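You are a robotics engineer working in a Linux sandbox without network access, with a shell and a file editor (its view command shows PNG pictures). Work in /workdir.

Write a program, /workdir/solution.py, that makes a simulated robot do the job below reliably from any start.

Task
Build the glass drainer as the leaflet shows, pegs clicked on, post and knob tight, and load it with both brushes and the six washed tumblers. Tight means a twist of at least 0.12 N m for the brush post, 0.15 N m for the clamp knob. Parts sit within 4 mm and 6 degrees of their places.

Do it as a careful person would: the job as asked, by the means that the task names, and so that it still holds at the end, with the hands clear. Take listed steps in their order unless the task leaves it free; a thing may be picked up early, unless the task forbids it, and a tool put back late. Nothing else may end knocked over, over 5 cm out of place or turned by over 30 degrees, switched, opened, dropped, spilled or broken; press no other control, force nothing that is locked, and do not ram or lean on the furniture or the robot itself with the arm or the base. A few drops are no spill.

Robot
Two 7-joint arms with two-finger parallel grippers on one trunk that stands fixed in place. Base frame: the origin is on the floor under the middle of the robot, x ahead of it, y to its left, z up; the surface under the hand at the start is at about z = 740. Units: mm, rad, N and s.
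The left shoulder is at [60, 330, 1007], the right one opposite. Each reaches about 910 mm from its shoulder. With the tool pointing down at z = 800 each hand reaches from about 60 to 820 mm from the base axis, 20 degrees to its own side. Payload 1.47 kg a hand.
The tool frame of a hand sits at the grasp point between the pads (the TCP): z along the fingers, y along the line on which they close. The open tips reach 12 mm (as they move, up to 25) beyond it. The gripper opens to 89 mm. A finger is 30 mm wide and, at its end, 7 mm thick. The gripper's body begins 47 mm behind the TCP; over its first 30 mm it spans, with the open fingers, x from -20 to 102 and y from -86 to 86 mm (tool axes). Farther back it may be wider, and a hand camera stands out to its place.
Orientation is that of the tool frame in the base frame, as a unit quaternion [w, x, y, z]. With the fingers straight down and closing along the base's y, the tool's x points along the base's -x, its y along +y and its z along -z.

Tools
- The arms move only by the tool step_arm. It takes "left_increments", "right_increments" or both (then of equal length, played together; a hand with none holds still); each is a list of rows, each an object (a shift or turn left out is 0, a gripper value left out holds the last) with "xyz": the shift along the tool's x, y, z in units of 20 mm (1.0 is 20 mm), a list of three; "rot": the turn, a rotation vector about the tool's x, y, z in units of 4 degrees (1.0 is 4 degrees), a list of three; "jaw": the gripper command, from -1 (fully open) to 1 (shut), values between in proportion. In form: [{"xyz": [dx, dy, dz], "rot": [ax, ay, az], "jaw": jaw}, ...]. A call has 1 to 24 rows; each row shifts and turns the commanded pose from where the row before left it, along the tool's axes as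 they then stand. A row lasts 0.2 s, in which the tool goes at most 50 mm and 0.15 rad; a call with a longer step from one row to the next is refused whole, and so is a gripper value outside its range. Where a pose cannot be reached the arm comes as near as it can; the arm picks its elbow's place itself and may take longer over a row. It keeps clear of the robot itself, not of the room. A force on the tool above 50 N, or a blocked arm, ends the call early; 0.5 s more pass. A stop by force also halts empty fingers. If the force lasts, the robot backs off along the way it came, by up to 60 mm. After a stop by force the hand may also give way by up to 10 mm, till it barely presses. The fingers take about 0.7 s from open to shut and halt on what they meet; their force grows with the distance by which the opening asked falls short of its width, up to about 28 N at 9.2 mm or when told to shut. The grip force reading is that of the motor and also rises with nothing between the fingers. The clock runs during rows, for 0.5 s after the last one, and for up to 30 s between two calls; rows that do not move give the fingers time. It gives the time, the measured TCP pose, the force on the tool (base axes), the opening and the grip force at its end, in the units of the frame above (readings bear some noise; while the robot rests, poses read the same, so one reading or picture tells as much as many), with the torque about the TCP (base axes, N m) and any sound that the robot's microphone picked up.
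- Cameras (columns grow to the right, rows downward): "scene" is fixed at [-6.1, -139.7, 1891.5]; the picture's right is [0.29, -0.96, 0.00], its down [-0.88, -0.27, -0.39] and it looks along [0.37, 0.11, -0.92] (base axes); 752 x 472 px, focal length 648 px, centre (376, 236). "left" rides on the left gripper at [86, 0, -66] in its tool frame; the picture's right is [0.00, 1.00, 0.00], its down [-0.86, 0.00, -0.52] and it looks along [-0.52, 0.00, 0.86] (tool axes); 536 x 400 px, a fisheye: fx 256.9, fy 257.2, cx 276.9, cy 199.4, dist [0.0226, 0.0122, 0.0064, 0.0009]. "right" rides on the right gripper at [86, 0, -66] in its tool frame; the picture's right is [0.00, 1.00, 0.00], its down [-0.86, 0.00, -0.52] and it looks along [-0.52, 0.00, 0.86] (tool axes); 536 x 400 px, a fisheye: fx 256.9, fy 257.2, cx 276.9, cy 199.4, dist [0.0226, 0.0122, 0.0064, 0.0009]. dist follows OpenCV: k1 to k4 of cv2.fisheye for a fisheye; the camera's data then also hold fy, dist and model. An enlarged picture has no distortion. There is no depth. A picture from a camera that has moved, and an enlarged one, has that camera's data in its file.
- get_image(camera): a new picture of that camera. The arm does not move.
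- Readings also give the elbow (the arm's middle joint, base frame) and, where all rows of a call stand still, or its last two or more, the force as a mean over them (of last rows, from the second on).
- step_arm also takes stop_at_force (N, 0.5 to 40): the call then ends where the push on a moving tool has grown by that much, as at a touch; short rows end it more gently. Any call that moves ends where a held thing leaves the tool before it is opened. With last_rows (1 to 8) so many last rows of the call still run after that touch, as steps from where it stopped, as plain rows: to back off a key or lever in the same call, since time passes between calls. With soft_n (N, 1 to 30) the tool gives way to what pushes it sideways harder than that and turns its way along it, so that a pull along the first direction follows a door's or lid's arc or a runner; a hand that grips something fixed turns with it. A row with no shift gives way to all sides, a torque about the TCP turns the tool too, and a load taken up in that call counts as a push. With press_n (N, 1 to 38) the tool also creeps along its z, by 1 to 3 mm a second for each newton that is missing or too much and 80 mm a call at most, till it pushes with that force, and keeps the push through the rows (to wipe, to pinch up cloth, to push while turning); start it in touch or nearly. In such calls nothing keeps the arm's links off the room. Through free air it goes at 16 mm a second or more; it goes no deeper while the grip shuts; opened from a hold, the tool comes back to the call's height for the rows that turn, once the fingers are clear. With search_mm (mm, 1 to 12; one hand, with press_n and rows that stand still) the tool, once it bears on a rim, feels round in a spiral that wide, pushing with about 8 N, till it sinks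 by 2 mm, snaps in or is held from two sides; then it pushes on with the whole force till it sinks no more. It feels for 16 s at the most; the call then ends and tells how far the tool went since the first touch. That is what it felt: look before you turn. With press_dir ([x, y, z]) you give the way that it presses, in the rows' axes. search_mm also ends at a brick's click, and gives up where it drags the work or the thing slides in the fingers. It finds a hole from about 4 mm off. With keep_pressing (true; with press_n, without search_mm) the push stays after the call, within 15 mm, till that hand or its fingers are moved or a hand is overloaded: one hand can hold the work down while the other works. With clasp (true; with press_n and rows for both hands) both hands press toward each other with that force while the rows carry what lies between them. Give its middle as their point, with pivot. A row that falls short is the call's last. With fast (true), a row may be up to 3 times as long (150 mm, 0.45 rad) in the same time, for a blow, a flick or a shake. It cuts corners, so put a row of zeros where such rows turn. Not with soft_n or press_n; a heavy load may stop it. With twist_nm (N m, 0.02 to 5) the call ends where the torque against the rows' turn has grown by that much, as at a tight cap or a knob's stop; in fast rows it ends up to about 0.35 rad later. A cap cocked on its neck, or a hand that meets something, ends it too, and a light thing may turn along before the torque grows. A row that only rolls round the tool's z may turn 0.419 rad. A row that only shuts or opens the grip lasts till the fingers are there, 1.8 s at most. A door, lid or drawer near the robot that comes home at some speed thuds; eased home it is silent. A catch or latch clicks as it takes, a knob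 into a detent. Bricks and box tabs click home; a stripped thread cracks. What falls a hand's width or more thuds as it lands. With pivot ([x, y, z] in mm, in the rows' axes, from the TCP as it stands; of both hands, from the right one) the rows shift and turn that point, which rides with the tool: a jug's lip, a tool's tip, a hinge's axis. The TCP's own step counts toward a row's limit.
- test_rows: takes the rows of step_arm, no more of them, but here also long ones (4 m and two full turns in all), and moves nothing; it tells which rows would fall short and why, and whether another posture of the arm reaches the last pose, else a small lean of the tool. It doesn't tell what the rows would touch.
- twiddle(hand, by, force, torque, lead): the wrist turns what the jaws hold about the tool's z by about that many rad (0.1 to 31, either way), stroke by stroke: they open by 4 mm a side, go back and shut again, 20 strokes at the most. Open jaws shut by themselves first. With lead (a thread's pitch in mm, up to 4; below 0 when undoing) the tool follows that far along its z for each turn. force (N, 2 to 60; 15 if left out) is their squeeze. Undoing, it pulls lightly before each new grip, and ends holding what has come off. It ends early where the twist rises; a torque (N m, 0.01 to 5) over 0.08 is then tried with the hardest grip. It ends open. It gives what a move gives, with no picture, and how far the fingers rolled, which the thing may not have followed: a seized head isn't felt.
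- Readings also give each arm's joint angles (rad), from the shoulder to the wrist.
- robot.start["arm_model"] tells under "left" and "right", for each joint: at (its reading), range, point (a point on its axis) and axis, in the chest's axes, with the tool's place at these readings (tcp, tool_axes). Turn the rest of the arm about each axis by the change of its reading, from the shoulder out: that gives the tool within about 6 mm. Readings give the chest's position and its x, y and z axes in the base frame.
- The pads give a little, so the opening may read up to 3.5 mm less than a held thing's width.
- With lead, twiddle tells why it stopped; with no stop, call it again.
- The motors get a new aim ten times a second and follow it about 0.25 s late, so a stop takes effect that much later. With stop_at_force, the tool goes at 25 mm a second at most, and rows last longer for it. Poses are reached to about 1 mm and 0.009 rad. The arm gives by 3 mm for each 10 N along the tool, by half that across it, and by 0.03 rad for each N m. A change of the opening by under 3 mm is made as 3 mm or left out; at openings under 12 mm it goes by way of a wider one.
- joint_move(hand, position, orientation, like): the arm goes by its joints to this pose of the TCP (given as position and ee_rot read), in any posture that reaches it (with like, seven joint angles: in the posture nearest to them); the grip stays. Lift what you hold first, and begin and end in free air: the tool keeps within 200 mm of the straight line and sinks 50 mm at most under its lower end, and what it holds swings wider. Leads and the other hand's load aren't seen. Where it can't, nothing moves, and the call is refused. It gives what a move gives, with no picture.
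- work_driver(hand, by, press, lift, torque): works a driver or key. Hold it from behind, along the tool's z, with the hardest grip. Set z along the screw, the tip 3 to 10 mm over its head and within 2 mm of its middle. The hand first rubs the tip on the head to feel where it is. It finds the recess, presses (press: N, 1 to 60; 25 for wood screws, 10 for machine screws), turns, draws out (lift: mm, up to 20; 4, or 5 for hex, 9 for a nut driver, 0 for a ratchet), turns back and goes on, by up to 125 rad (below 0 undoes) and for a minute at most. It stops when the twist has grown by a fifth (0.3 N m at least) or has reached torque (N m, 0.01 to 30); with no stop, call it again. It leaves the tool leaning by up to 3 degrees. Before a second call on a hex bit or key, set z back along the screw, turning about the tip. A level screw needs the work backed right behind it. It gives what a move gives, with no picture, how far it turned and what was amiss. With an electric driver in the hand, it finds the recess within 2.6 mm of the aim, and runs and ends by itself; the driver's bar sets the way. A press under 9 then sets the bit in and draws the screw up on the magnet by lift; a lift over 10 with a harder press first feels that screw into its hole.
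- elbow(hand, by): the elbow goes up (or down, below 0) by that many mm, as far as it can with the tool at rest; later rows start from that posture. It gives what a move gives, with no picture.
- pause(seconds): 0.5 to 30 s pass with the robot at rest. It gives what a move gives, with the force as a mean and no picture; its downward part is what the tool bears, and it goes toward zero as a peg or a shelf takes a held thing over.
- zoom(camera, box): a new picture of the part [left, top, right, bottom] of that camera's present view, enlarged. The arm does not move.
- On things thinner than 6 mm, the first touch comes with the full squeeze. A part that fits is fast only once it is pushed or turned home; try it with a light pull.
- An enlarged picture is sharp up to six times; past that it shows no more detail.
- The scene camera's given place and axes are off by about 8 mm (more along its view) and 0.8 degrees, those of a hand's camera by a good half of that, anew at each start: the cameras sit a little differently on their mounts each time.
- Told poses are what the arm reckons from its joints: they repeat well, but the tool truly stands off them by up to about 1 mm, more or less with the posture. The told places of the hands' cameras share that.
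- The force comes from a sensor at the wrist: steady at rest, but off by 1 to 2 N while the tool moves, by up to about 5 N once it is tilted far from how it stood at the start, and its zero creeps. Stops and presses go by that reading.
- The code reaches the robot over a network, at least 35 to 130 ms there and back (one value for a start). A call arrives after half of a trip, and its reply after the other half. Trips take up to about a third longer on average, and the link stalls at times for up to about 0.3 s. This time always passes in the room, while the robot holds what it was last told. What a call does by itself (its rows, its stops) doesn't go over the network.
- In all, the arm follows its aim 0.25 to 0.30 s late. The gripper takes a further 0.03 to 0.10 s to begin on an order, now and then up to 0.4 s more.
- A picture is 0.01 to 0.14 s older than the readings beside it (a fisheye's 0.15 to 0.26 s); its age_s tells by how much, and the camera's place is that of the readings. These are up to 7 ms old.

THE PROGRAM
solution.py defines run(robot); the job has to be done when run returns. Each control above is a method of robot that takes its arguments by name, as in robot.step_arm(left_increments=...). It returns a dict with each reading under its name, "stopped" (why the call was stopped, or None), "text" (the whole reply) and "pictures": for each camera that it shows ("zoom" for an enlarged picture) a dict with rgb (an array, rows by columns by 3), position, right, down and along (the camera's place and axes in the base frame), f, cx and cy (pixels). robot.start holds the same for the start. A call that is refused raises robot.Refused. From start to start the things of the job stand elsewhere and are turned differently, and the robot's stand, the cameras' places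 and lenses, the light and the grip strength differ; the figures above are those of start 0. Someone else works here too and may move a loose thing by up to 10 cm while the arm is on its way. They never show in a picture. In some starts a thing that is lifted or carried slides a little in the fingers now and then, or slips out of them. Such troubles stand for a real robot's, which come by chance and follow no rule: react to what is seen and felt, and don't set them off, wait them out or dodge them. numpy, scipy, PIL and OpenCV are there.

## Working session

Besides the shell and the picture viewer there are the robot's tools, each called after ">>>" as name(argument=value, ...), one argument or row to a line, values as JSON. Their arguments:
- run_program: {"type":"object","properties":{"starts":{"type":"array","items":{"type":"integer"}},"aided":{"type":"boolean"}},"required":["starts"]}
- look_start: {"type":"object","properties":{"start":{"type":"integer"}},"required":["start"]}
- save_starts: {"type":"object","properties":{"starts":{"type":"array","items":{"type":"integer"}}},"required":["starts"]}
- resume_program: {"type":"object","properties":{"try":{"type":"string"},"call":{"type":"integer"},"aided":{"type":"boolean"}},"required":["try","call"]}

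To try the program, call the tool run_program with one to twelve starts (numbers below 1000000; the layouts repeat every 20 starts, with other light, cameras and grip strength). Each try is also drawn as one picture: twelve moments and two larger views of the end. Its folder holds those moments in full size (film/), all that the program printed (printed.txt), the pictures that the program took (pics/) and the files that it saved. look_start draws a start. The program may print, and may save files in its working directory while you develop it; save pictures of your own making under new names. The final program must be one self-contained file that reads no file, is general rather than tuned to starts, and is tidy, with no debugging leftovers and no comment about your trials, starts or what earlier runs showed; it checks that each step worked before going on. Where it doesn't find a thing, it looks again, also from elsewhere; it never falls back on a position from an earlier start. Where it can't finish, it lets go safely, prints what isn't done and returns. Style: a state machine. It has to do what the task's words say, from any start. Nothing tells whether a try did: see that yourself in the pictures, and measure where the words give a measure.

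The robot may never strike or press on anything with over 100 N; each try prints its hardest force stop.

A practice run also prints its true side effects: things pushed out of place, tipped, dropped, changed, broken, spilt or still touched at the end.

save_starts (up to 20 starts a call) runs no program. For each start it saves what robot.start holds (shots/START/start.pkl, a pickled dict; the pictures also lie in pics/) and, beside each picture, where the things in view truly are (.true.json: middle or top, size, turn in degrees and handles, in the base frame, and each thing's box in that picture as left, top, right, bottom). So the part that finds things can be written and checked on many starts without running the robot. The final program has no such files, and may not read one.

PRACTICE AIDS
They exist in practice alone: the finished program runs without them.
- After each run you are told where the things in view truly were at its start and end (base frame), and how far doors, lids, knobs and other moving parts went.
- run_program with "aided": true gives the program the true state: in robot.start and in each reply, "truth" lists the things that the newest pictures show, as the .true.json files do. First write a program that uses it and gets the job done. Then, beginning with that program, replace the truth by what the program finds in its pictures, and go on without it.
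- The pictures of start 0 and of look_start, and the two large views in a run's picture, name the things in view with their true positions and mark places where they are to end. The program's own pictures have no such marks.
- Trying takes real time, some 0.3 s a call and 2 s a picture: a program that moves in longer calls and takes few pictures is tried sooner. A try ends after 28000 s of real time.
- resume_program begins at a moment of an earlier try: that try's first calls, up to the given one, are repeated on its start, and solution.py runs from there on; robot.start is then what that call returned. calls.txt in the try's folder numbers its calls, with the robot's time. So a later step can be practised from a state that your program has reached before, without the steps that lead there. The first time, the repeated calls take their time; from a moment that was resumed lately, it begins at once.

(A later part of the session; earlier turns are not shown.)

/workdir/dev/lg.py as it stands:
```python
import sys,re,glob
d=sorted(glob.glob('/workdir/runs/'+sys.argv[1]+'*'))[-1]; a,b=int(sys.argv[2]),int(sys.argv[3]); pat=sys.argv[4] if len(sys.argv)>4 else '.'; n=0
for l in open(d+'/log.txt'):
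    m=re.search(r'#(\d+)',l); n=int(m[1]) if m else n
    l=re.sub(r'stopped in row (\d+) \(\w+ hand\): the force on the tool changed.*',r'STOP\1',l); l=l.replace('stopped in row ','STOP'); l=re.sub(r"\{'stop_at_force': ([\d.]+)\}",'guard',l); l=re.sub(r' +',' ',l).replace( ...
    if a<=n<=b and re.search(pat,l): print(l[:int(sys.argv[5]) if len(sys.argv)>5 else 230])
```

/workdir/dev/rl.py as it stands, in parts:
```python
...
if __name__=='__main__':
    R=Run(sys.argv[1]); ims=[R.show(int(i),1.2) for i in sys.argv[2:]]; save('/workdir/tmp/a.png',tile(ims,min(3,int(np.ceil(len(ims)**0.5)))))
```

```bash
cd /workdir; python dev/lg.py 026_start55 82 94 . 190; echo ...; python dev/lg.py 026_start55 95 172 '^==|fit|plan|found|>>|gap' 260;  echo ...; python dev/lg.py 026_start55 305 327 . 220
```

```text
 #82 t172 1 R [622.1 -393.5 800.2] w 14.0 F [-0.1 0. -0.5]
 #83 t174 4 R guard [622.1 -394.3 790.7] w 14.0 F [0.2 -0.2 0.1] STOP4
 #84 t175 1 R [622.1 -394.3 790.6] w 35.5 F [0.2 -0.2 -0.3]
 #85 t177 5 R [621.3 -395.1 848.6] w 35.5 F [0.2 0.1 -0.6]
== choose #85 t177 real253 peg
 plan right pitch 0 [621.5 -389.3 740.2] -> [603.7 -29.6 751.1] slot
== approach #85 t177 real253 peg
 #86 t182 18 R [621.1 -389.3 847.2] w 35.5 F [0.2 0.1 -0.1]
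 fit 9 peg pic19 e10 sup 1.00 tool-d [4.1 5.2 0.] mid [4.1 5.2 0.] rot [0. -0. 1.6] at [625.2 -394.8 740.2]
== pick #88 t183 real262 peg
 #89 t184 1 R [625.2 -394.7 834.9] w 35.5 F [0.3 0.1 -0.1]
 #90 t187 11 R guard [624.9 -394.3 782.] w 35.5 F [0. 0. 0.]
 #91 t188 1 R [625.5 -395.1 781.9] w 13.5 F [-0.3 0.1 -0.3]
== carry #91 t188 real269 peg
 #92 t193 24 R [604.5 -29.9 921.4] w 0.0 F [0.1 0. -0.1] STOP23 heard: thud
!! setback the right arm did not get there: STOP23 (right hand): the held thing left the tool; the commanded pose is now the measured one
>> setback in carry: the right arm did not get there: STOP23 (right hand): the held thing left the tool; the commanded pose is now the measured one
== recover #92 t193 real276 peg
 #93 t194 1 R [604.4 -29.7 921.2] w 28.0 F [-0.1 0.1 -0.2]
== survey #93 t194 real277 peg
 #94 t198 19 R [490.8 -670.1 1041.7] w 28.0 F [0.1 0. 0.1]
...
 fit 10 tray pic20 e3 sup 1.00 tool-d [-0. -0.3 -0.5] mid [-0. -0.3 -0.5] rot [0. 0. -0.1] at [648.2 12.1 740.7]
 found pos(502,-374,746):1.00/0.68 kno(497,103,740):0.89/1.00 cup(648,-495,740):0.87/0.90 bru(575,-243,740):0.81/0.94 cup(679,-287,740):0.87/0.86 peg_(525,-81,761):0.75/0.94 bru(451,-9,740):0.72/0.97 peg_(414,-341,761):0.72/0.93 peg_(787,-435,761):0.70/0.94 pe
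== choose #112 t218 real322 peg
 plan right pitch -120 [414.4 -340.9 761.2] -> [456.1 -533.7 761.] table
== approach #112 t218 real324 peg
 fit 11 peg pic28 e10 sup 1.00 tool-d [0.2 -0.4 -0.1] mid [0.2 -0.7 -0.1] rot [0.1 -0. 0.6] at [413.9 -340.7 761.2]
== pick #116 t235 real344 peg
== carry #119 t241 real350 peg
 fit 12 peg pic29 e3 sup 1.00 tool-d [-0.6 0.3 0.6] mid [-0.7 0.4 0.4] rot [-0. -0.5 -0.1] at [457.6 -533.2 784.4]
== set_down #123 t253 real374 peg
== choose #127 t258 real383 peg
 plan right pitch 78 [455.1 -533.7 761.2] -> [442.9 -563.7 748.1] table
== approach #127 t258 real383 peg
 fit 13 peg pic30 e10 sup 0.69 tool-d [1.4 7.3 -0.7] mid [1.3 4.6 -0.6] rot [-2.6 0. -5.] at [459. -540.1 761.2]
== pick #131 t266 real393 peg
== carry #134 t272 real401 peg
 fit 14 peg pic31 e3 sup 0.00 tool-d [0. 0. 0.] mid [0. 0. 0.] rot [0. 0. 0.] at [442.2 -564.1 772.8]
 fit 15 peg pic31 e9 sup 0.00 tool-d [0. 0. 0.] mid [0. 0. 0.] rot [0. 0. 0.] at [442.2 -564.1 772.8]
 fit 16 peg pic31 e18 sup 0.00 tool-d [0. 0. 0.] mid [0. 0. 0.] rot [0. 0. 0.] at [442.2 -564.1 772.8]
== set_down #137 t279 real414 peg
== choose #141 t284 real422 peg
 plan right pitch -25 [443. -563.4 740.2] -> [603.7 -29.3 751.5] slot
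== approach #143 t291 real431 peg
 fit 17 peg pic32 e10 sup 1.00 tool-d [0.8 -1. -0.4] mid [0.8 -1. -0.4] rot [-0.8 0. -1.6] at [444.3 -563. 740.2]
== pick #146 t294 real437 peg
== carry #149 t299 real443 peg
 fit 18 peg pic33 e3 sup 0.60 tool-d [-1.3 0.4 2.4] mid [-1. 0.2 2.3] rot [-0.3 -0.8 0.1] at [604.1 -31.2 789.4]
== insert #153 t310 real463 peg
 fit 19 tray pic34 e3 sup 1.00 tool-d [-1. -0.3 0.4] mid [-1. -0.3 0.4] rot [-0. -0. -0.1] at [648.5 11. 740.3]
 gap peg 5N before 35.4 after 34.8 off [-0.6 4.4]
>> setback in insert: the peg did not go in
== recover #157 t314 real472 peg
== carry #158 t316 real476 peg
 fit 20 peg pic35 e3 sup 0.60 tool-d [-1.6 -0.2 -1.1] mid [-0.2 -0.2 -1.7] rot [0. -3. 0.] at [605.4 -32.5 788.1]
== insert #161 t318 real484 peg
 fit 21 tray pic36 e3 sup 1.00 tool-d [-0.5 0. 0.2] mid [-0.5 0. 0.2] rot [-0. 0. -0.] at [648.8 10.6 740.3]
 gap peg 5N before 16.6 after 12.5 off [-0.7 -0.]
 gap peg 5N before 13.5 after 9.3 off [2.5 0.4]
== click #169 t327 real506 peg
 gap peg 30N before 9.3 after -0.6 off [0.8 0.4]
== release #170 t329 real511 peg
== choose #172 t332 real516 peg
 plan right pitch -120 [525. -80.6 761.2] -> [457.7 -162. 761.] table
== approach #172 t332 real520 peg
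...
 #305 t590 7 R [689.2 -31.5 830.8] w 13.5 F [0.2 0. 0.]
 fit 46 peg pic58 e3 sup 1.00 tool-d [-0.6 -0.5 0.9] mid [-0.8 -0.4 0.9] rot [0.2 0.6 0.] at [688.2 -31.8 788.4]
== insert #307 t591 real902 peg
 fit 47 tray pic59 e3 sup 0.99 tool-d [0.1 0.5 0.2] mid [0.1 0.5 0.2] rot [-0. 0. -0.] at [648.3 11.8 740.]
 #309 t593 4 R [690.8 -32. 820.] w 13.5 F [0.6 0. -0.2]
 #310 t595 8 R guard [691. -32.4 802.5] w 13.5 F [0. 0.1 0.8] STOP7
 #311 t596 4 R {'press_n': 5} [691.2 -32.3 801.5] w 13.5 F [-1.5 -0.8 4.2]
 gap peg 5N before 9.0 after 8.0 off [0.2 -0.1]
== click #311 t596 real915 peg
 #312 t598 8 R {'press_n': 30} [691.4 -32.1 793.5] w 13.5 F [-14.4 -7.6 29.5] heard: snap
 gap peg 30N before 8.0 after 0.0 off [0.4 0.1]
== release #312 t598 real920 peg
 #313 t600 1 R [691.3 -32.2 793.7] w 27.5 F [0.3 -0.2 0.]
 #314 t602 5 R [691.3 -32. 837.3] w 27.5 F [0.4 0.1 -0.3]
== choose #314 t602 real926 peg
 plan right pitch 154 [914.8 -204.1 761.2] -> [533.7 -571.8 761.] table
== approach #314 t602 real927 peg
 #315 t606 11 R [909. -203.8 811.1] w 58.5 F [0.3 0.4 0.1]
 fit 48 peg pic60 e10 sup 0.95 tool-d [0.3 -1.1 0.3] mid [0.3 -1.1 0.3] rot [0.1 0. -0.1] at [915.5 -203.1 761.2]
== pick #317 t608 real935 peg
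 #318 t609 1 R [909.2 -203. 820.7] w 58.5 F [0.1 0.3 -0.4]
 #319 t611 10 R guard [909.8 -202.7 775.1] w 58.5 F [0. 0.4 0.3]
 #320 t612 1 R [910.7 -203.2 777.8] w 13.2 F [1.4 -0.2 3.]
>> missed the peg
 #321 t614 1 R [910.1 -202. 775.] w 58.5 F [0. 0.2 -0.4]
 #322 t615 4 R [909.7 -202.4 833.7] w 58.5 F [-0.1 0.3 -0.2]
== relocate #322 t615 real945 peg
>> looking for the peg again
 #323 t617 6 R [856.5 -229.9 950.8] w 88.5 F [0.3 -0.1 -0.6]
== choose #325 t618 real949 peg
!! setback no peg is to be had
>> setback in choose: no peg is to be had
== recover #325 t618 real950 peg
== survey #325 t618 real950 peg
 #326 t623 16 R [489.1 -670.1 1039.5] w 88.5 F [0.6 0.1 -0.1]
 #327 t625 joint_move R [489.8 -669.4 1039.8] w 88.5 F [0.2 0. 0.]
```

```bash
cd /workdir; cat dev/rl.py | head -30; rm -f tmp/*.png; python - <<'EOF'
import cv2,numpy as np
ims=[]
for i in (31,33,34,35,60,61):
    im=cv2.imread(f'/workdir/runs/026_start55/snaps/{i}.png'); im=cv2.resize(im,(480,int(480*im.shape[0]/im.shape[1])))[:360]; im=((im/255.)**0.65*255).astype(np.uint8)
    im=np.pad(im,((0,360-im.shape[0]),(0,0),(0,0))); cv2.putText(im,str(i),(5,20),0,0.7,(0,255,255),2); ims.append(im)
cv2.imwrite('/workdir/tmp/a.png',np.vstack([np.hstack(ims[:3]),np.hstack(ims[3:])]))
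EOF
python dev/lg.py 026_start55 149 169 '#' 150; grep -h "press_n': [23]" runs/026*/log.txt | sed -E 's/ +/ /g' | cut -c1-110
```

```text
from lib import *
from t2 import over
KINDS={k.name:k for k in (TRAY,LEAFLET,BLOCK,RAIL,PEG,CUP,POST,PLATE,KNOB,BRUSH,GREEN,CLEAR)}
class Run:
    def __init__(s,pat):
        s.dir=sorted(glob.glob('/workdir/runs/'+pat+'*'))[-1]; s.M=pickle.load(open(s.dir+'/meta.pkl','rb')); s.eyes={}
        for h,e in s.M['eyes'].items():
            E=Eye.__new__(Eye); E.told,E.mount,E.table=Pose(*e[:2]),Pose(*e[2:4]),e[4]; s.eyes[h]=E
    def pic(s,i):
        m=s.M['snaps'][i]; p=Picture.__new__(Picture); p.raw=cv2.imread(f'{s.dir}/snaps/{i}.png')[...,::-1].copy()
        p.rgb=cv2.GaussianBlur(p.raw.astype(np.float32),(0,0),0.9); p.size=np.array(p.rgb.shape[1::-1]); p.focal,p.centre,p.bend,p.opening=m['focal'],m['centre'],m['bend'],m['opening']
        p.eye=s.eyes[m['hand']]; p.tool=Pose(*m['tool']); p.id=i; p.n=m['n']; p.state=m['state']; p.hand=m['hand']; return p
    def fit(s,i):
        f=s.M['fits'][i]; return KINDS[f['kind']],Pose(*f['pose']),Pose(*f['out']),[s.pic(j) for j in f['pics']],f
    def show(s,i,k=1.5):
        kind,a,b,P,f=s.fit(i); im=over(P[0],[Thing(kind,b)],k); cv2.putText(im,f"{i} {kind.name} {f['state']} {f['sup']:.2f}",(5,15),0,0.5,(255,255,255),1); return im
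    def scene(s,n):
        _,_,S=[x for x in s.M['states'] if x[0]<=n][-1]; sc=Scene(S['table']); T=[Thing(KINDS[k],Pose(p,R)) for k,p,R in S['things']]
        sc.border=S['border']; sc.tray,sc.leaflet=T[:2]; sc.blocks=[t for t in T if t.kind is BLOCK]; sc.rails=[t for t in T if t.kind is RAIL]; sc.loose=[t for t in T[2:] if t.kind not in (BLOCK,RAIL)]
        for sl,f in zip(sc.slots,S['filled']): sl.filled=f
        for sl,f in zip(sc.slots,S.get('fast',[])): sl.fast=f
        for sl,q in zip(sc.slots,S.get('places',[])): sl.place=Pose(*q)
        return sc
if __name__=='__main__':
    R=Run(sys.argv[1]); ims=[R.show(int(i),1.2) for i in sys.argv[2:]]; save('/workdir/tmp/a.png',tile(ims,min(3,int(np.ceil(len(ims)**0.5)))))
 #149 t299 1 R [451.3 -567.2 786.6] w 13.5 F [0.1 -0.2 0.]
== carry #149 t299 real443 peg
 #150 t305 24 R [569.7 -127.9 952.8] w 13.5 F [0.2 -0.5 -0.3]
 #151 t308 13 R [599. -22. 837.] w 13.5 F [0. 0. 0.1]
== insert #153 t310 real463 peg
 #155 t311 4 R [599. -17.9 834.3] w 13.5 F [-3.4 1.1 11.4]
 #156 t312 8 R guard [599.6 -18.3 834.7] w 13.5 F [-0.2 0.1 0.7] STOP2
 #157 t314 4 R {'press_n': 5} [599.2 -17.4 834.1] w 13.5 F [-2.1 -0.8 4.5]
== recover #157 t314 real472 peg
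 #158 t316 4 R [599.8 -18.3 856.] w 13.5 F [0.1 -0.1 -0.2]
== carry #158 t316 real476 peg
 #159 t317 4 R [600.6 -22.9 834.4] w 13.5 F [-0.1 -0.1 -0.1]
== insert #161 t318 real484 peg
 #163 t320 4 R [600.6 -23. 824.7] w 13.5 F [0. -0.2 -0.2]
 #164 t322 8 R guard [600.4 -23.4 814.7] w 13.5 F [0.1 -0.1 0.1] STOP5
 #165 t323 4 R {'press_n': 5} [600.1 -23.5 810.6] w 13.5 F [0.3 -0.1 -0.3]
 #166 t324 1 R [600.3 -23.6 814.1] w 13.5 F [0.3 -0.1 -0.4]
 #167 t325 1 R [602.8 -23. 814.3] w 13.5 F [-0.2 0.1 -0.3]
 #168 t326 6 R guard [602.6 -23.2 811.6] w 13.5 F [0. -0.1 -0.5] STOP3
 #169 t327 4 R {'press_n': 5} [603.3 -23.1 807.4] w 13.5 F [-1.8 -1.9 5.4]
== click #169 t327 real506 peg
 #70 t151 8 R {'press_n': 30} [520.7 164.4 789.7] w 13.5 F [ 0.1 -0.5 1.1] stopped in row 8 heard: snap | stop
 #136 t267 8 R {'press_n': 30} [523.1 83.7 789.8] w 13.5 F [-9.9 -9.4 27.9] heard: snap | stops so far: 1, the
 #168 t328 8 R {'press_n': 30} [527.4 1.3 789.8] w 13.5 F [-10.8 -8.1 27.2] heard: snap | stops so far: 1, the
 #214 t416 8 R {'press_n': 30} [434.5 160.8 790. ] w 13.9 F [ -6.9 -13.3 29.4] heard: snap | stops so far: 1, 
 #261 t503 8 R {'press_n': 30} [438.8 79.5 790. ] w 13.5 F [ -9.3 -11.2 31.3] heard: snap | stops so far: 1, t
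 #305 t579 8 R {'press_n': 30} [442.2 -2.9 790. ] w 13.5 F [-7.8 -8.4 30.7] heard: snap | stops so far: 1, the
 #68 t144 8 R {'press_n': 30} [ 601.6 -111.6 793.1] w 13.5 F [-15.8 -5.9 29.5] heard: snap
 #170 t329 8 R {'press_n': 30} [601.6 -23.1 797.5] w 13.5 F [-12.2 -8.1 22.7] heard: snap
 #215 t419 8 L {'press_n': 30} [607.3 52.1 793.4] w 14.0 F [-13.6 10. 29.7] heard: snap
 #267 t518 8 R {'press_n': 30} [ 689.8 -115. 789.8] w 14.0 F [-9. -4.7 23.7] heard: snap
 #312 t598 8 R {'press_n': 30} [691.4 -32.1 793.5] w 13.5 F [-14.4 -7.6 29.5] heard: snap
 #65 t140 8 R {'press_n': 30} [544.2 75.3 793.4] w 13.7 F [-10. -10.4 29.4] heard: snap
 #95 t198 8 R {'press_n': 30} [543.1 -5.5 789.7] w 14.1 F [-12.5 -9.2 29.7] heard: snap
 #125 t251 8 R {'press_n': 30} [543.5 -87.3 789.8] w 14.1 F [-11.9 -6. 28.5] heard: snap
 #156 t306 8 R {'press_n': 30} [457.4 75.5 792.4] w 13.7 F [ -7.6 -11.3 30.2] heard: snap
 #188 t366 8 R {'press_n': 30} [458. -6. 794.5] w 13.7 F [-9.7 -8.9 29.4] heard: snap
 #232 t446 8 R {'press_n': 30} [458.7 -87.8 789.8] w 14.1 F [-9. -6.6 29.7] heard: snap
```

View /workdir/tmp/a.png

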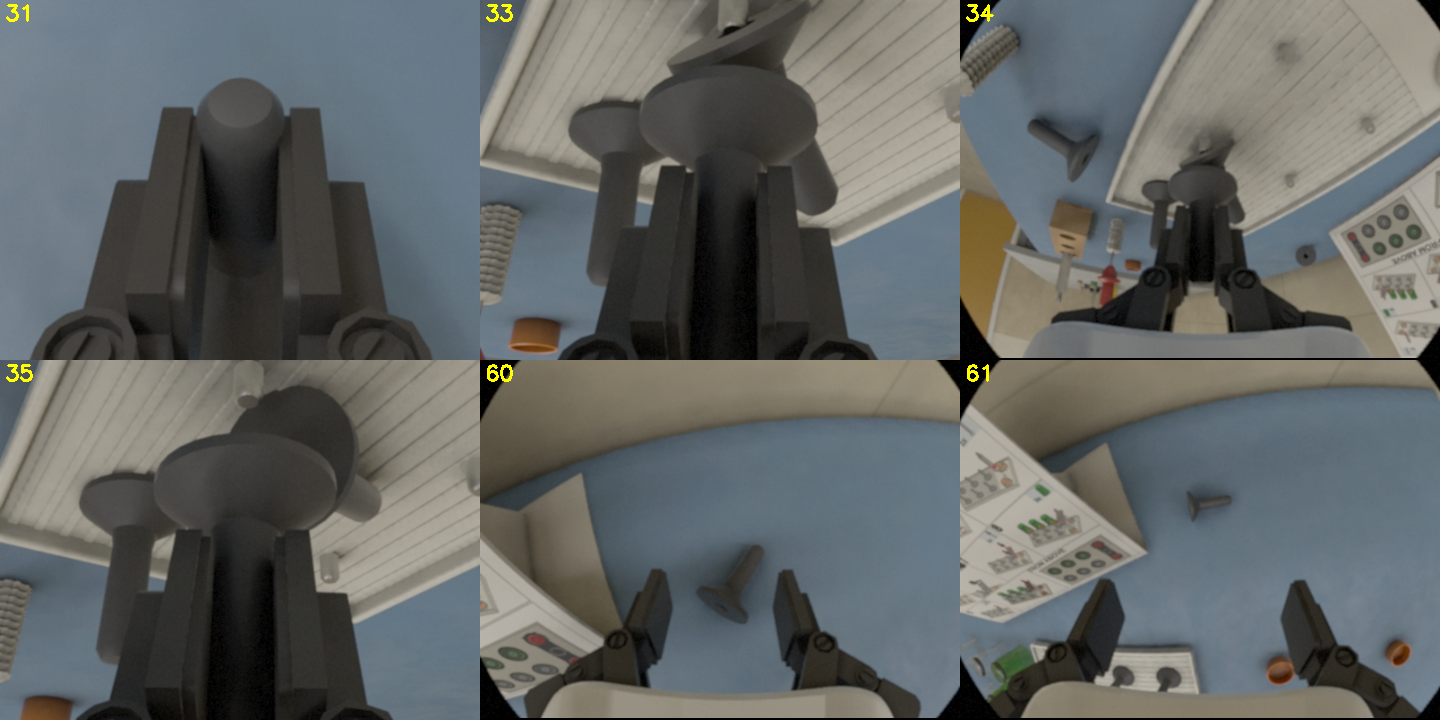

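```bash
cd /workdir; grep "found" runs/026_start55/log.txt | head -2 | sed 's/ /\n/g' | grep peg | tr '\n' ' '; echo; python dev/lg.py 026_start55 172 300 'plan|>>|fit.*e10|e3 sup 0.[0-7]' 150; cat src/e_finding.py; sed -n 36,280p src/c_vision.py
```

```text
peg_(526,-80,761):0.75/0.93 peg_(401,-180,761):0.70/0.90 peg_(915,-203,761):0.69/0.91 peg_(787,-435,761):0.70/0.89 peg_(684,-351,761):0.73/0.85 peg_(414,-341,761):0.70/0.85 peg_(525,-81,761):0.75/0.94 peg_(414,-341,761):0.72/0.93 peg_(787,-435,761):0.70/0.94 peg_(915,-204,761):0.69/0.95 peg_(602,-36,772):0.50/0.50 
 plan right pitch -120 [525. -80.6 761.2] -> [457.7 -162. 761.] table
 fit 22 peg pic37 e10 sup 0.96 tool-d [0.5 0.3 -0.1] mid [0.5 0.1 -0.1] rot [0.1 0. 0.2] at [525.6 -80.9 761.2]
 plan right pitch 78 [457.9 -161.9 761.2] -> [445.7 -109.2 748.1] table
 fit 24 peg pic39 e10 sup 0.73 tool-d [1.3 -7.7 -0.6] mid [1.2 -5.3 -0.6] rot [2.3 0. 4.5] at [450.4 -164.5 761.2]
 plan left pitch 0 [445.5 -109.5 740.2] -> [607.2 51. 751.1] slot
 fit 26 peg pic41 e10 sup 1.00 tool-d [1.1 -0. -0.] mid [1.1 -0. -0.] rot [0. 0. -0.] at [446.2 -110.3 740.2]
 plan right pitch 95 [602.4 -36.4 772.] -> [425.6 -156.3 761.2] table
 fit 29 peg pic44 e10 sup 0.33 tool-d [-5.1 5.1 -0.3] mid [-5.1 4.4 -0.1] rot [-0.3 -0.3 -1.3] at [597.3 -41.4 772.]
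>> looking for the peg again
 plan right pitch 95 [626.6 -42.1 772.] -> [425.5 -156.3 761.] table
 fit 30 peg pic46 e10 sup 0.84 tool-d [-0.6 -0.3 0.1] mid [-0.6 0. 0.1] rot [0.1 0. 0.7] at [626.1 -41.5 772.]
 plan right pitch 78 [426.2 -156.3 761.2] -> [477.9 -108.7 748.1] table
 fit 32 peg pic48 e10 sup 0.84 tool-d [2.5 -1.7 -1.3] mid [2.5 -1. -1.3] rot [0.6 0. 1.2] at [427.2 -153.2 761.2]
 fit 33 peg pic49 e3 sup 0.00 tool-d [0. 0. 0.] mid [0. 0. 0.] rot [0. 0. 0.] at [477.3 -108.7 772.6]
 plan right pitch 0 [477.4 -108.1 740.2] -> [686.5 -114.2 750.9] slot
 fit 36 peg pic50 e10 sup 1.00 tool-d [1.1 -0.4 0.] mid [1.1 -0.4 0.] rot [0. 0. -0.2] at [477.9 -107.1 740.2]
 plan right pitch 120 [787.1 -435.3 761.2] -> [524.7 -560. 761.2] table
 fit 39 peg pic53 e10 sup 0.97 tool-d [-0.1 -0.2 -0.1] mid [-0.1 -0.2 -0.1] rot [-0. -0. 0.] at [787. -435.3 761.2]
 plan right pitch 78 [524.3 -559.1 761.2] -> [517.1 -528.7 748.1] table
 fit 41 peg pic55 e10 sup 0.76 tool-d [1.5 1.9 -0.8] mid [1.5 1.3 -0.8] rot [-0.6 0. -1.1] at [526. -561. 761.2]
 fit 42 peg pic56 e3 sup 0.00 tool-d [0. 0. 0.] mid [0. 0. 0.] rot [0. 0. 0.] at [517.1 -528.7 772.8]
 plan right pitch 0 [517.4 -529. 740.2] -> [689.4 -32.5 750.9] slot
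 fit 45 peg pic57 e10 sup 1.00 tool-d [-1.1 -1. -0.] mid [-1.1 -1. -0.] rot [0. 0. -0.3] at [516.9 -527.6 740.2]


# --------------------------------------------------------------------------- finding things

class Thing:
    def __init__(self, kind, pose, score=0.0, support=0.0):
        self.kind, self.pose, self.score, self.support = kind, pose, score, support

    @property
    def middle(self):
        return self.pose(self.kind.shape.length / 2 * Z)

    @property
    def upright(self):
        return self.pose.axis[2] > 0.9

    @property
    def skin(self):
        return self.pose(self.kind.shape.skin)

    @property
    def bounds(self):
        return self.skin.min(0) - 2, self.skin.max(0) + 6

    def distance(self, points):
        return self.kind.shape.distance((points - self.pose.p) @ self.pose.R)


ON_TOP = (20, 20, 0.01, 0.01, 0.01, 15)


def fit_pose(kind, pose, pictures, error=8.0, freedom=ON_TOP, frame=None, riders=()):
    """Lays the outline on the pictures' edges, from a pose that is off by up to error (mm); gives pose and support.

    The thing is shifted along the frame's first two axes and turned about the third. The freedom tells how far it may
    go along and about each of the three (mm, degrees). Riders are parts that are fixed to it: kind, place and picture.
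    """
    frame = frame or Pose(pose(kind.shape.length / 2 * Z))
    local = frame.inverse() @ pose

    def nudged(x):
        return frame @ Pose(x[:3], turn(x[3:] * DEG)) @ local

    sights, scales = [], []
    for part, place, picture in [(kind, Pose(), picture) for picture in pictures] + list(riders):
        points, tangents = part.shape.outline((pose @ place).inverse()(picture.camera.p))
        sight = Sight(picture, lambda x, camera=picture.camera.inverse(): camera @ nudged(x),
                      lambda eye, outline=(place(points), tangents @ place.R.T): outline, part.tint, picture.hidden)
        points = sight.trace(np.zeros(6), 4)[0]
        if len(points) > 10:
            sights.append(sight)
            scales.append(picture.focal[0] / np.linalg.norm(pose(points) - picture.camera.p, axis=1).min())
    if not sights:
        return pose, 0.0
    span = np.linspace(-error, error, 2 * min(12, int(error * max(scales) / 1.3) + 1) + 1)
    shifts = np.stack(np.meshgrid(span, span, [0]), -1).reshape(-1, 3)
    lever = np.hypot(*local(kind.shape.skin).T[:2]).max()
    symmetric = isinstance(kind.shape, Solid) and abs(local.axis[2]) > 0.99
    angles = np.zeros(1) if symmetric else np.linspace(-error, error, len(span) // 2 | 1) / lever / DEG
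    contrast = np.array([sum(scale ** 2 * sight.contrast(np.r_[np.zeros(5), angle], shifts @ frame.R.T @ sight.picture.camera.R)
                             for sight, scale in zip(sights, scales)) for angle in angles])
    contrast *= 1 - 0.05 * ((shifts ** 2).sum(1) + (angles[:, None] * DEG * lever) ** 2) / error ** 2
    angle, shift = np.unravel_index(contrast.argmax(), contrast.shape)
    x = fit(np.r_[shifts[shift], 0, 0, angles[angle]], sights, np.geomspace(max(3.0, 3 * max(scales)), 2.0, 4),
            freedom, np.zeros(6))
    supports = [sight.support(x, max(1.2, 0.8 * scale)) for sight, scale in zip(sights, scales)]
    return nudged(x), float(np.average(supports, weights=np.square(scales)))


def correlate(layers, stencils, yaws):
    """For each yaw: the sum over the layers of their correlation with the turned stencils."""
    (rows, columns), size = layers[0].shape, len(stencils[0])
    shape, middle = [fft.next_fast_len(n + size, True) for n in (rows, columns)], size // 2
    spectra = fft.rfft2(np.float32(layers), shape)
    for yaw in yaws:
        turning = cv2.getRotationMatrix2D((middle, middle), yaw / DEG + 180, 1)
        turned = np.float32([cv2.warpAffine(stencil, turning, (size, size)) for stencil in stencils])
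        yield fft.irfft2((spectra * fft.rfft2(turned, shape)).sum(0), shape)[middle:middle + rows, middle:middle + columns]


class Chart:
    """A grid over the table on which the pictures vote for colours, level by level."""

    LEVELS = 0, 5, 10, 15, 20, 30, 40, 50, 60, 75, 85, 100, 115

    def __init__(self, pictures, table, low, high, step):
        self.pictures, self.step, self.allowed = pictures, step, True
        self.cells = np.stack(np.meshgrid(np.arange(low[0], high[0], step), np.arange(low[1], high[1], step), [table],
                                          indexing="ij"), -1)[:, :, 0]
        self.views, self.tallies = {}, {}

    def view(self, height):
        if height not in self.views:
            self.views[height] = []
            for picture in self.pictures:
                rays = self.cells + height * Z - picture.camera.p
                pixels = picture.project(rays @ picture.camera.R).astype(np.float32)
                nearness = 400 * rays[..., 2] / (rays ** 2).sum(-1)
                weight = picture.inside(pixels) * (1 - sample(picture.hidden, pixels)) * nearness ** 2
                self.views[height].append((picture, pixels, weight.astype(np.float32)))
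        return self.views[height]

    def votes(self, colour, height):
        if (colour, height) not in self.tallies:
            view = self.view(height)
            total = sum(weight * sample(picture.colours[colour], pixels) for picture, pixels, weight in view)
            self.tallies[colour, height] = total / (sum(weight for _, _, weight in view) + 0.01)
        return self.tallies[colour, height] * self.allowed

    def stencils(self, kind, rest, skin):
        """For some levels: weights that count the colour inside the thing, and against it in a band around it."""
        low, high = skin[:, 2].min(), skin[:, 2].max()
        shares = (0.12, 0.37, 0.63, 0.88) if isinstance(kind.shape, Solid) else (0.3, 0.9)
        heights = sorted({min(self.LEVELS, key=lambda z: abs(low + share * (high - low) - z)) for share in shares})
        count = int((np.hypot(*skin.T[:2]).max() + 14) / self.step)
        span = self.step * np.arange(-count, count + 1)
        points = np.stack(np.meshgrid(span, span, heights, indexing="ij"), -1)
        distance = kind.painted.distance((points - rest.p) @ rest.R)
        inside, band = ramp(distance, 1, -2), ramp(distance, 2, 5) * ramp(distance, 13, 9)
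        return dict(zip(heights, np.moveaxis(inside / inside.sum() - 0.7 * band / band.sum(), -1, 0)))

    def candidates(self, kind, rest, count):
        """The best places for a thing that rests in this way."""
        skin = rest(kind.painted.skin)
        stencils = self.stencils(kind, rest, skin)
        whole = np.pi if isinstance(kind.painted, Slab) else 2 * np.pi * (rest.axis[2] < 0.99)
        yaws = np.linspace(0, whole, 1 + int(whole * np.hypot(*skin.T[:2]).max() / 12), endpoint=False)
        layers = [self.votes(kind.colour, height) for height in stencils]
        scores = np.array(list(correlate(layers, list(stencils.values()), yaws)))
        best = scores.max(0)
        peaks = np.argwhere((best == ndimage.maximum_filter(best, int(28 / self.step) | 1)) & (best > 0.15))
        return [Thing(kind, Pose(self.cells[i, j], turn(yaws[scores[:, i, j].argmax()] * Z)) @ rest, best[i, j])
                for i, j in sorted(peaks, key=lambda cell: -best[tuple(cell)])[:count]]

    def table_border(self):
        """The corners of the table's outline, anticlockwise."""
        labels, _ = ndimage.label(ndimage.binary_opening(self.votes("table", 0) > 0.6, iterations=2))
        cells = np.argwhere((labels > 0) & (np.bincount(labels.ravel())[labels] > (80 / self.step) ** 2))
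        return self.cells[tuple(cv2.convexHull(cells)[:, 0].T)]

def ramp(values, start, end):
    return np.clip((values - start) / (end - start), 0, 1).astype(np.float32)


def shades(rgb):
    """Warmth, greenness and lightness, all as logarithms so that the exposure drops out."""
    red, green, blue = np.moveaxis(np.log(rgb + 6), -1, 0)
    return red - blue, green - (red + blue) / 2, (red + green + blue) / 3


def camera_pose(data):
    u, _, v = np.linalg.svd(np.array([data["right"], data["down"], data["along"]], float).T)
    return Pose(data["position"], u @ v)


class Eye:
    """A hand camera: where it is told to sit on the hand, and where it has been found to sit."""

    def __init__(self, data, tool):
        self.told = self.mount = tool.inverse() @ camera_pose(data)
        self.table = None

    def learn_table(self, picture):
        """The table is the bluest large area; its colour gives this camera's cast."""
        warm, green, _ = shades(picture.rgb[picture.rgb.mean(2) > 45])
        middle = np.percentile(warm, 10)
        for _ in range(3):
            near = np.abs(warm - middle) < 0.08
            middle = np.median(warm[near])
        self.table = middle, np.median(green[near])

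    def corrected(self, x):
        return Pose(self.told.p + x[:3], self.told.R @ turn(x[3:6] * DEG))


class Picture:
    def __init__(self, data, eye, position, opening):
        self.rgb = cv2.GaussianBlur(np.asarray(data["rgb"], np.float32), (0, 0), 0.9)
        self.size = np.array(self.rgb.shape[1::-1])
        self.focal = np.array([data["f"], data.get("fy", data["f"])])
        self.centre = np.array([data["cx"], data["cy"]]) - 0.5
        self.bend = np.r_[1, data["dist"]][::-1] if data.get("model") == "fisheye" else None
        self.eye, self.opening = eye, opening
        self.tool = Pose(position, camera_pose(data).R @ eye.told.R.T)

    @property
    def camera(self):
        return self.tool @ self.eye.mount

    def project(self, q):
        """Pixels of points in the camera's frame."""
        if self.bend is None:
            return self.centre + self.focal * q[..., :2] / np.maximum(q[..., 2:], 1e-3)
        aside = np.hypot(q[..., :1], q[..., 1:2]) + 1e-9
        angle = np.arctan2(aside, q[..., 2:])
        return self.centre + self.focal * q[..., :2] * (angle / aside * np.polyval(self.bend, angle ** 2))

    def pixels(self, points):
        return self.project(self.camera.inverse()(points))

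    def rays(self, pixels):
        q = (np.asarray(pixels, float) - self.centre) / self.focal
        if self.bend is not None:
            angle = bent = np.linalg.norm(q, axis=-1, keepdims=True)
            for _ in range(6):
                angle = bent / np.polyval(self.bend, angle ** 2)
            q = unit(q) * np.tan(np.minimum(angle, 1.55))
        return unit(np.concatenate([q, np.ones_like(q[..., :1])], -1)) @ self.camera.R.T

    def ground(self, pixels, z):
        """Where the pixels' rays meet the level z."""
        rays, eye = self.rays(pixels), self.camera.p
        return eye + rays * (z - eye[2]) / np.minimum(rays[..., 2:], -1e-3)

    def inside(self, pixels, border=0.0):
        return np.all((pixels >= border) & (pixels <= self.size - 1 - border), axis=-1)

    @cached_property
    def hidden(self):
        """Where the own hand or the lens's border hides the scene."""
        mask = np.zeros(self.rgb.shape[:2], np.uint8)
        for box in hand_boxes(self.opening)[:11]:
            pixels = self.project(self.eye.mount.inverse()(box_points(box, 12)))
            cv2.fillConvexPoly(mask, cv2.convexHull(np.clip(pixels, -3000, 3000).astype(np.int32)), 1)
        if self.bend is not None:
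            rows, columns = np.indices(mask.shape)
            mask |= np.hypot(columns - self.centre[0], rows - self.centre[1]) > 268
        return cv2.dilate(mask, np.ones((7, 7), np.uint8)).astype(np.float32)

    def without(self, things):
        """The same picture with these things left out."""
        twin = copy.copy(self)
        twin.hidden = self.hidden.copy()
        for thing in things:
            points = self.camera.inverse()(thing.skin)
            pixels = self.project(points[points[:, 2] > 0])
            if len(pixels):
                cv2.fillConvexPoly(twin.hidden, cv2.convexHull(np.clip(pixels, -3000, 3000).astype(np.int32)), 1)
        return twin

    @cached_property
    def colours(self):
        """For each kind of surface, how much each pixel looks like it."""
        warm, green, light = shades(self.rgb)
        warm, green = warm - self.eye.table[0], green - self.eye.table[1]
        table = ramp(warm, 0.1, 0.05) * (1 - self.hidden)
        usual = (table * light).sum() / table.sum() if table.sum() > 500 else np.log(85.0)
        nearby = [cv2.blur(image, (91, 91)) for image in (table * (light - usual), table)]
        light = light - usual - nearby[0] / (nearby[1] + 0.02)
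        thing, grey = ramp(warm, 0.06, 0.16), ramp(warm, 0.8, 0.6) * ramp(green, 0.2, 0.1)
        return {"table": table,
                "any": thing,
                "black": thing * grey * ramp(light, -0.1, -0.3),
                "dull": thing * grey * ramp(light, 0.3, 0.15),
                "white": ramp(warm, 0.2, 0.3) * grey * ramp(light, 0.2, 0.35),
                "orange": ramp(warm, 0.8, 1.1) * ramp(green, -0.35, -0.22),
                "wood": ramp(warm, 0.6, 0.8) * ramp(green, -0.35, -0.22),
                "red": ramp(warm, 0.6, 0.9) * ramp(green, -0.22, -0.35),
                "green": thing * ramp(green, 0.1, 0.25),
                "clear": ramp(warm, 0.04, 0.1) * grey * ramp(light, -0.35, -0.2) * ramp(light, 0.55, 0.4)}

    def edges(self, pixels, normals, reach, tint):
        """Along each normal: offset and strength of the best step from a tinted inside to the outside."""
        steps = np.arange(-reach - 1, reach + 1.01, 0.5)
        colours = sample(self.rgb, pixels[:, None] + normals[:, None] * steps[:, None])
        change, steps = colours[:, :-2] - colours[:, 2:], steps[1:-1]
        strength = edge_strength(change, tint)
        peak = np.zeros_like(strength, bool)
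        peak[:, 1:-1] = (strength[:, 1:-1] >= strength[:, :-2]) & (strength[:, 1:-1] > strength[:, 2:])
        best = np.argmax((peak * strength * np.exp(-0.5 * (steps / reach) ** 2))[:, 1:-1], axis=1) + 1
        rows = np.arange(len(best))
        before, at, after = (strength[rows, best + i] for i in (-1, 0, 1))
        offsets = steps[best] + 0.25 * np.clip((before - after) / np.minimum(before - 2 * at + after, -1e-6), -1, 1)
        return offsets, at * peak[rows, best]


def edge_strength(change, tint):
    return np.linalg.norm(change, axis=-1) / 2 if tint is None else (change @ tint.T).max(-1, initial=0)


def sample(image, pixels):
    if not pixels.size:
        return np.zeros(pixels.shape[:-1] + image.shape[2:])
    grid = np.clip(pixels, -5, 5000).astype(np.float32).reshape(len(pixels), -1, 2)
    values = cv2.remap(image, grid, None, cv2.INTER_LINEAR, borderMode=cv2.BORDER_REPLICATE)
    return values.reshape(pixels.shape[:-1] + image.shape[2:])


def segments(*parts):
    """Points and tangents on straight edges, each given as start, end and number of points."""
    points = [np.add(a, np.outer((np.arange(n) + 0.5) / n, np.subtract(b, a))) for a, b, n in parts]
    tangents = [np.tile(unit(np.subtract(b, a)), (n, 1)) for a, b, n in parts]
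    return np.vstack(points), np.vstack(tangents)


def rectangle(length, width, z, spacing):
    corners = np.array([[1, 1, 0], [-1, 1, 0], [-1, -1, 0], [1, -1, 0]]) * [length / 2, width / 2, 0] + z * Z
    sides = zip(corners, np.roll(corners, -1, axis=0))
    return segments(*[(a + 2 * unit(b - a), b - 2 * unit(b - a), int(norm(b - a) / spacing)) for a, b in sides])


def circle(centre, radius, count=36):
    """Anticlockwise seen from above; a radius below 0 gives the edge of a hole."""
    angles = 2 * np.pi * (np.arange(count) + 0.5) / count
    spokes = np.outer(np.cos(angles), X) + np.outer(np.sin(angles), Y)
    return centre + abs(radius) * spokes, np.sign(radius) * spokes[:, [1, 0, 2]] * [-1, 1, 0]


def joined(*outlines):
    return tuple(np.concatenate(part) for part in zip(*outlines))


def finger_outline(opening):
    points, tangents = segments(((7.4, 13.9, -25), (7.4, 13.9, -11), 5), ((15.6, 6.9, -10), (15.6, 6.9, -4), 4),
                                ((13.6, 6.2, 0), (13.6, 2.8, 0), 5), ((10, 0, -1), (-10, 0, -1), 8),
                                ((-15, 0, -6), (-15, 0, -32), 10))
    points = points + [0, opening / 2, tip_reach(opening)]
    return joined((points, tangents), (points * [1, -1, 1], tangents * [-1, 1, -1]))


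class Sight:
    """One thing in one picture.

    place(x) gives the thing's pose in the camera's frame for the unknowns x; outline(eye) gives the points and
    tangents of its edges as seen from eye, in its own frame, with the thing on the left of each tangent.
    """

    def __init__(self, picture, place, outline, tint, hidden=None):
        self.picture, self.place, self.outline, self.tint, self.hidden = picture, place, outline, tint, hidden

    def trace(self, x, border):
        """The outline's points that are in view, with their pixels and outward normals."""
        pose = self.place(x)
        points, tangents = self.outline(pose.inverse().p)
        pixels = self.picture.project(pose(points))
        along = unit(self.picture.project(pose(points + 0.01 * tangents)) - pixels)
        seen = self.picture.inside(pixels, border) & (pose(points)[:, 2] > 10)
        if self.hidden is not None:
            seen &= sample(self.hidden, pixels) < 0.01
        return points[seen], pixels[seen], np.c_[-along[:, 1], along[:, 0]][seen]

    def contrast(self, x, shifts):
        """How much edge lies under the outline when the thing is shifted (camera's axes)."""
        points, _, normals = self.trace(x, 4)
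        pixels = self.picture.project(self.place(x)(points) + shifts[:, None])
        change = sample(self.picture.rgb, pixels - normals) - sample(self.picture.rgb, pixels + normals)
        return np.minimum(edge_strength(change, self.tint), 10).sum(1)

    def match(self, x, reach):
        """Looks for the edges near x; returns their weights and a function for the misses (px) at any x."""
        points, pixels, normals = self.trace(x, reach + 2)
        if not len(points):
            return np.zeros(0), lambda x: np.zeros(0)
        offsets, strength = self.picture.edges(pixels, normals, reach, self.tint)
        found = (pixels * normals).sum(1) + offsets
        weights = np.clip((strength - 1) / 3, 0, 1)
        return weights, lambda x: (self.picture.project(self.place(x)(points)) * normals).sum(1) - found

    def support(self, x, within=1.2):
        """The share of the outline that lies on an edge."""
        weights, misses = self.match(x, 2 * within)
        return float(np.mean((weights > 0.25) & (np.abs(misses(x)) < within))) if len(weights) > 5 else 0.0


def fit(x, sights, reaches, spread, expected=None):
    """Moves the unknowns x until the outlines lie on edges; spread tells how far each may be from expected."""
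    x = np.array(x, float)
    expected = x.copy() if expected is None else np.asarray(expected, float)
    stiffness = (1.5 / np.asarray(spread, float)) ** 2 * np.ones(len(x))
    for reach in reaches:
        weights, functions = zip(*[sight.match(x, reach) for sight in sights])
        weights = np.concatenate(weights)
        misses = [np.concatenate([function(x + step) for function in functions])
                  for step in np.vstack([np.zeros(len(x)), 1e-3 * np.eye(len(x))])]
        J, step = (np.array(misses[1:]) - misses[0]).T / 1e-3, np.zeros(len(x))
        for scale in np.geomspace(reach, max(0.5, reach / 6), 8):
            weighted = J.T * weights / (1 + ((misses[0] + J @ step) / scale) ** 2)
            step = -np.linalg.solve(weighted @ J + np.diag(stiffness), weighted @ misses[0] + stiffness * (x - expected))
        x += step
    return x
```

```bash
cd /workdir; grep -l "snap" runs/*/printed.txt runs/*/log.txt 2>/dev/null | head -20; grep -h -B3 "snap" runs/0[01]*/printed.txt 2>/dev/null | cut -c1-200 | head -30; grep -h -B1 "heard: snap" runs/01*/log.txt | grep -v "== " | cut -c1-140 | grep -v "30}" | head; python dev/lg.py 026_start56 574 600 '^==|fit|plan|found|>>|gap|STOP' 200;  python dev/lg.py 026_start42 378 394 . 140
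```

```text
runs/012_start20/printed.txt
runs/019_start41/log.txt
runs/026_start42/log.txt
runs/026_start55/log.txt
runs/026_start56/log.txt
grip2 r [ 528.2 -240.6  782.4] w 13.9 g 25.1 F [0.6 0.1 0.1] M [-0.03  0.08  0.  ] t 48.4 None []
above r [442.5 -54.2 808.4] w 13.9 g 24.2 F [ 0.7  0.3 -0.1] M [-0.05  0.09  0.  ] t 59.6 None []
touch r [442.9 -54.1 803.8] w 13.9 g 24.6 F [ 0.6  0.3 -0.1] M [-0.05  0.09  0.01] t 62.3 stopped in row 2 (right hand): the force on the tool changed by as much as was asked; the commanded pose now l
press r [442.9 -55.7 793.3] w 13.9 g 25.0 F [0.3 0.1 0.2] M [-0.04  0.04  0.  ] t 67.7 stopped in row 10 (right hand): it sank and bears again, or is held from two sides; the commanded pose is now the
--
--
--
--
--
== carry #575 t1172 real2305 green tumbler
 #576 t1174 24 L [550.7 489.9 932.4] w 30.0 F [-0.2 -0.6 2.5] STOP7 heard: thud
!! setback the left arm did not get there: STOP7 (left hand): the held thing left the tool; the commanded pose is now the measured one
>> setback in carry: the left arm did not get there: STOP7 (left hand): the held thing left the tool; the commanded pose is now the measured one
== recover #576 t1174 real2308 green tumbler
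== survey #577 t1175 real2309 green tumbler
 fit 79 tray pic84 e3 sup 0.97 tool-d [-0. 0.7 -0.2] mid [-0. 0.7 -0.2] rot [-0. -0. 0.1] at [496.5 -54. 740.5]
 found gre_(582,498,770):0.72/0.77 gre(589,188,740):0.63/0.81 cle(456,408,740):0.62/0.64 cle(554,277,740):0.59/0.61 cle(571,356,740):0.53/0.59 blo(380,-360,740):0.88/0.75
== choose #595 t1195 real2338 green tumbler
 plan left pitch 0 [589.4 187.8 740.3] -> [540.7 -12.2 751.3] slot
== approach #595 t1195 real2339 green tumbler
 fit 80 green tumbler pic92 e10 sup 0.86 tool-d [0.3 0.3 -0.] mid [0.3 0.3 -0.] rot [0. 0. 11.5] at [589.6 187.4 740.3]
== pick #598 t1202 real2345 green tumbler
 #379 t782 1 R [488.2 -86.8 858.1] w 19.1 F [-0.2 0.1 -0.5] Mz 0.01 stops so far: 1, the hardest at 50 N
 #380 t783 3 R [488.1 -86.8 858.1] w 19.1 F [-0.3 0.2 -0.2] Mz 0.15 stops so far: 1, the hardest at 50 N
 #381 t784 3 R [488.1 -86.8 858.1] w 19.1 F [-0.1 -0.2 -0.1] Mz 0.16 stops so far: 1, the hardest at 50 N
 #382 t785 3 R [488.1 -86.8 858.1] w 19.1 F [-0.6 0.1 -0.6] Mz 0.16 stops so far: 1, the hardest at 50 N
 #383 t786 3 R [488.1 -86.8 858.1] w 19.1 F [-0.5 -0.2 -0.4] Mz 0.18 stops so far: 1, the hardest at 50 N
 #384 t788 3 R [488.1 -86.9 858.2] w 19.1 F [-0.1 -0.2 -0.3] Mz 0.19 stops so far: 1, the hardest at 50 N
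 #385 t789 3 R [488.1 -86.9 858.2] w 19.1 F [-0.1 -0.4 -0.6] Mz 0.18 stops so far: 1, the hardest at 50 N
 #386 t790 3 R [488.1 -86.8 858.2] w 19.1 F [-0.2 -0.5 -0.4] Mz 0.21 stops so far: 1, the hardest at 50 N
 #387 t791 3 R [488.1 -86.8 858.2] w 19.1 F [-0.2 -0.4 -0.3] Mz 0.21 stops so far: 1, the hardest at 50 N
 #388 t792 3 R [488.1 -86.8 858.1] w 19.1 F [-0.2 -0.1 -0.2] Mz 0.21 stops so far: 1, the hardest at 50 N
 #389 t794 3 R [488.1 -86.8 858.1] w 19.1 F [-0.2 0. -0.4] Mz 0.21 stops so far: 1, the hardest at 50 N
 #390 t795 3 R [488.1 -86.8 858.1] w 19.1 F [0. -0.3 -0.3] Mz 0.21 stops so far: 1, the hardest at 50 N
 #391 t796 3 R [488.1 -86.8 858.1] w 19.1 F [-0.4 0. -0.1] Mz 0.22 stops so far: 1, the hardest at 50 N
 #392 t797 3 R [488.1 -86.8 858.1] w 19.1 F [-0.1 0. -0.5] Mz 0.26 stops so far: 1, the hardest at 50 N
>> post tightened to 0.25 N m
== release #392 t797 real1355 post
 #393 t798 1 R [488.2 -86.8 858.1] w 33.7 F [0. 0.2 -0.1] stops so far: 1, the hardest at 50 N
 #394 t800 5 R [488.1 -86.7 924.9] w 33.7 F [-0.1 -0.2 -0.3] stops so far: 1, the hardest at 50 N
== choose #394 t800 real1359 post
```

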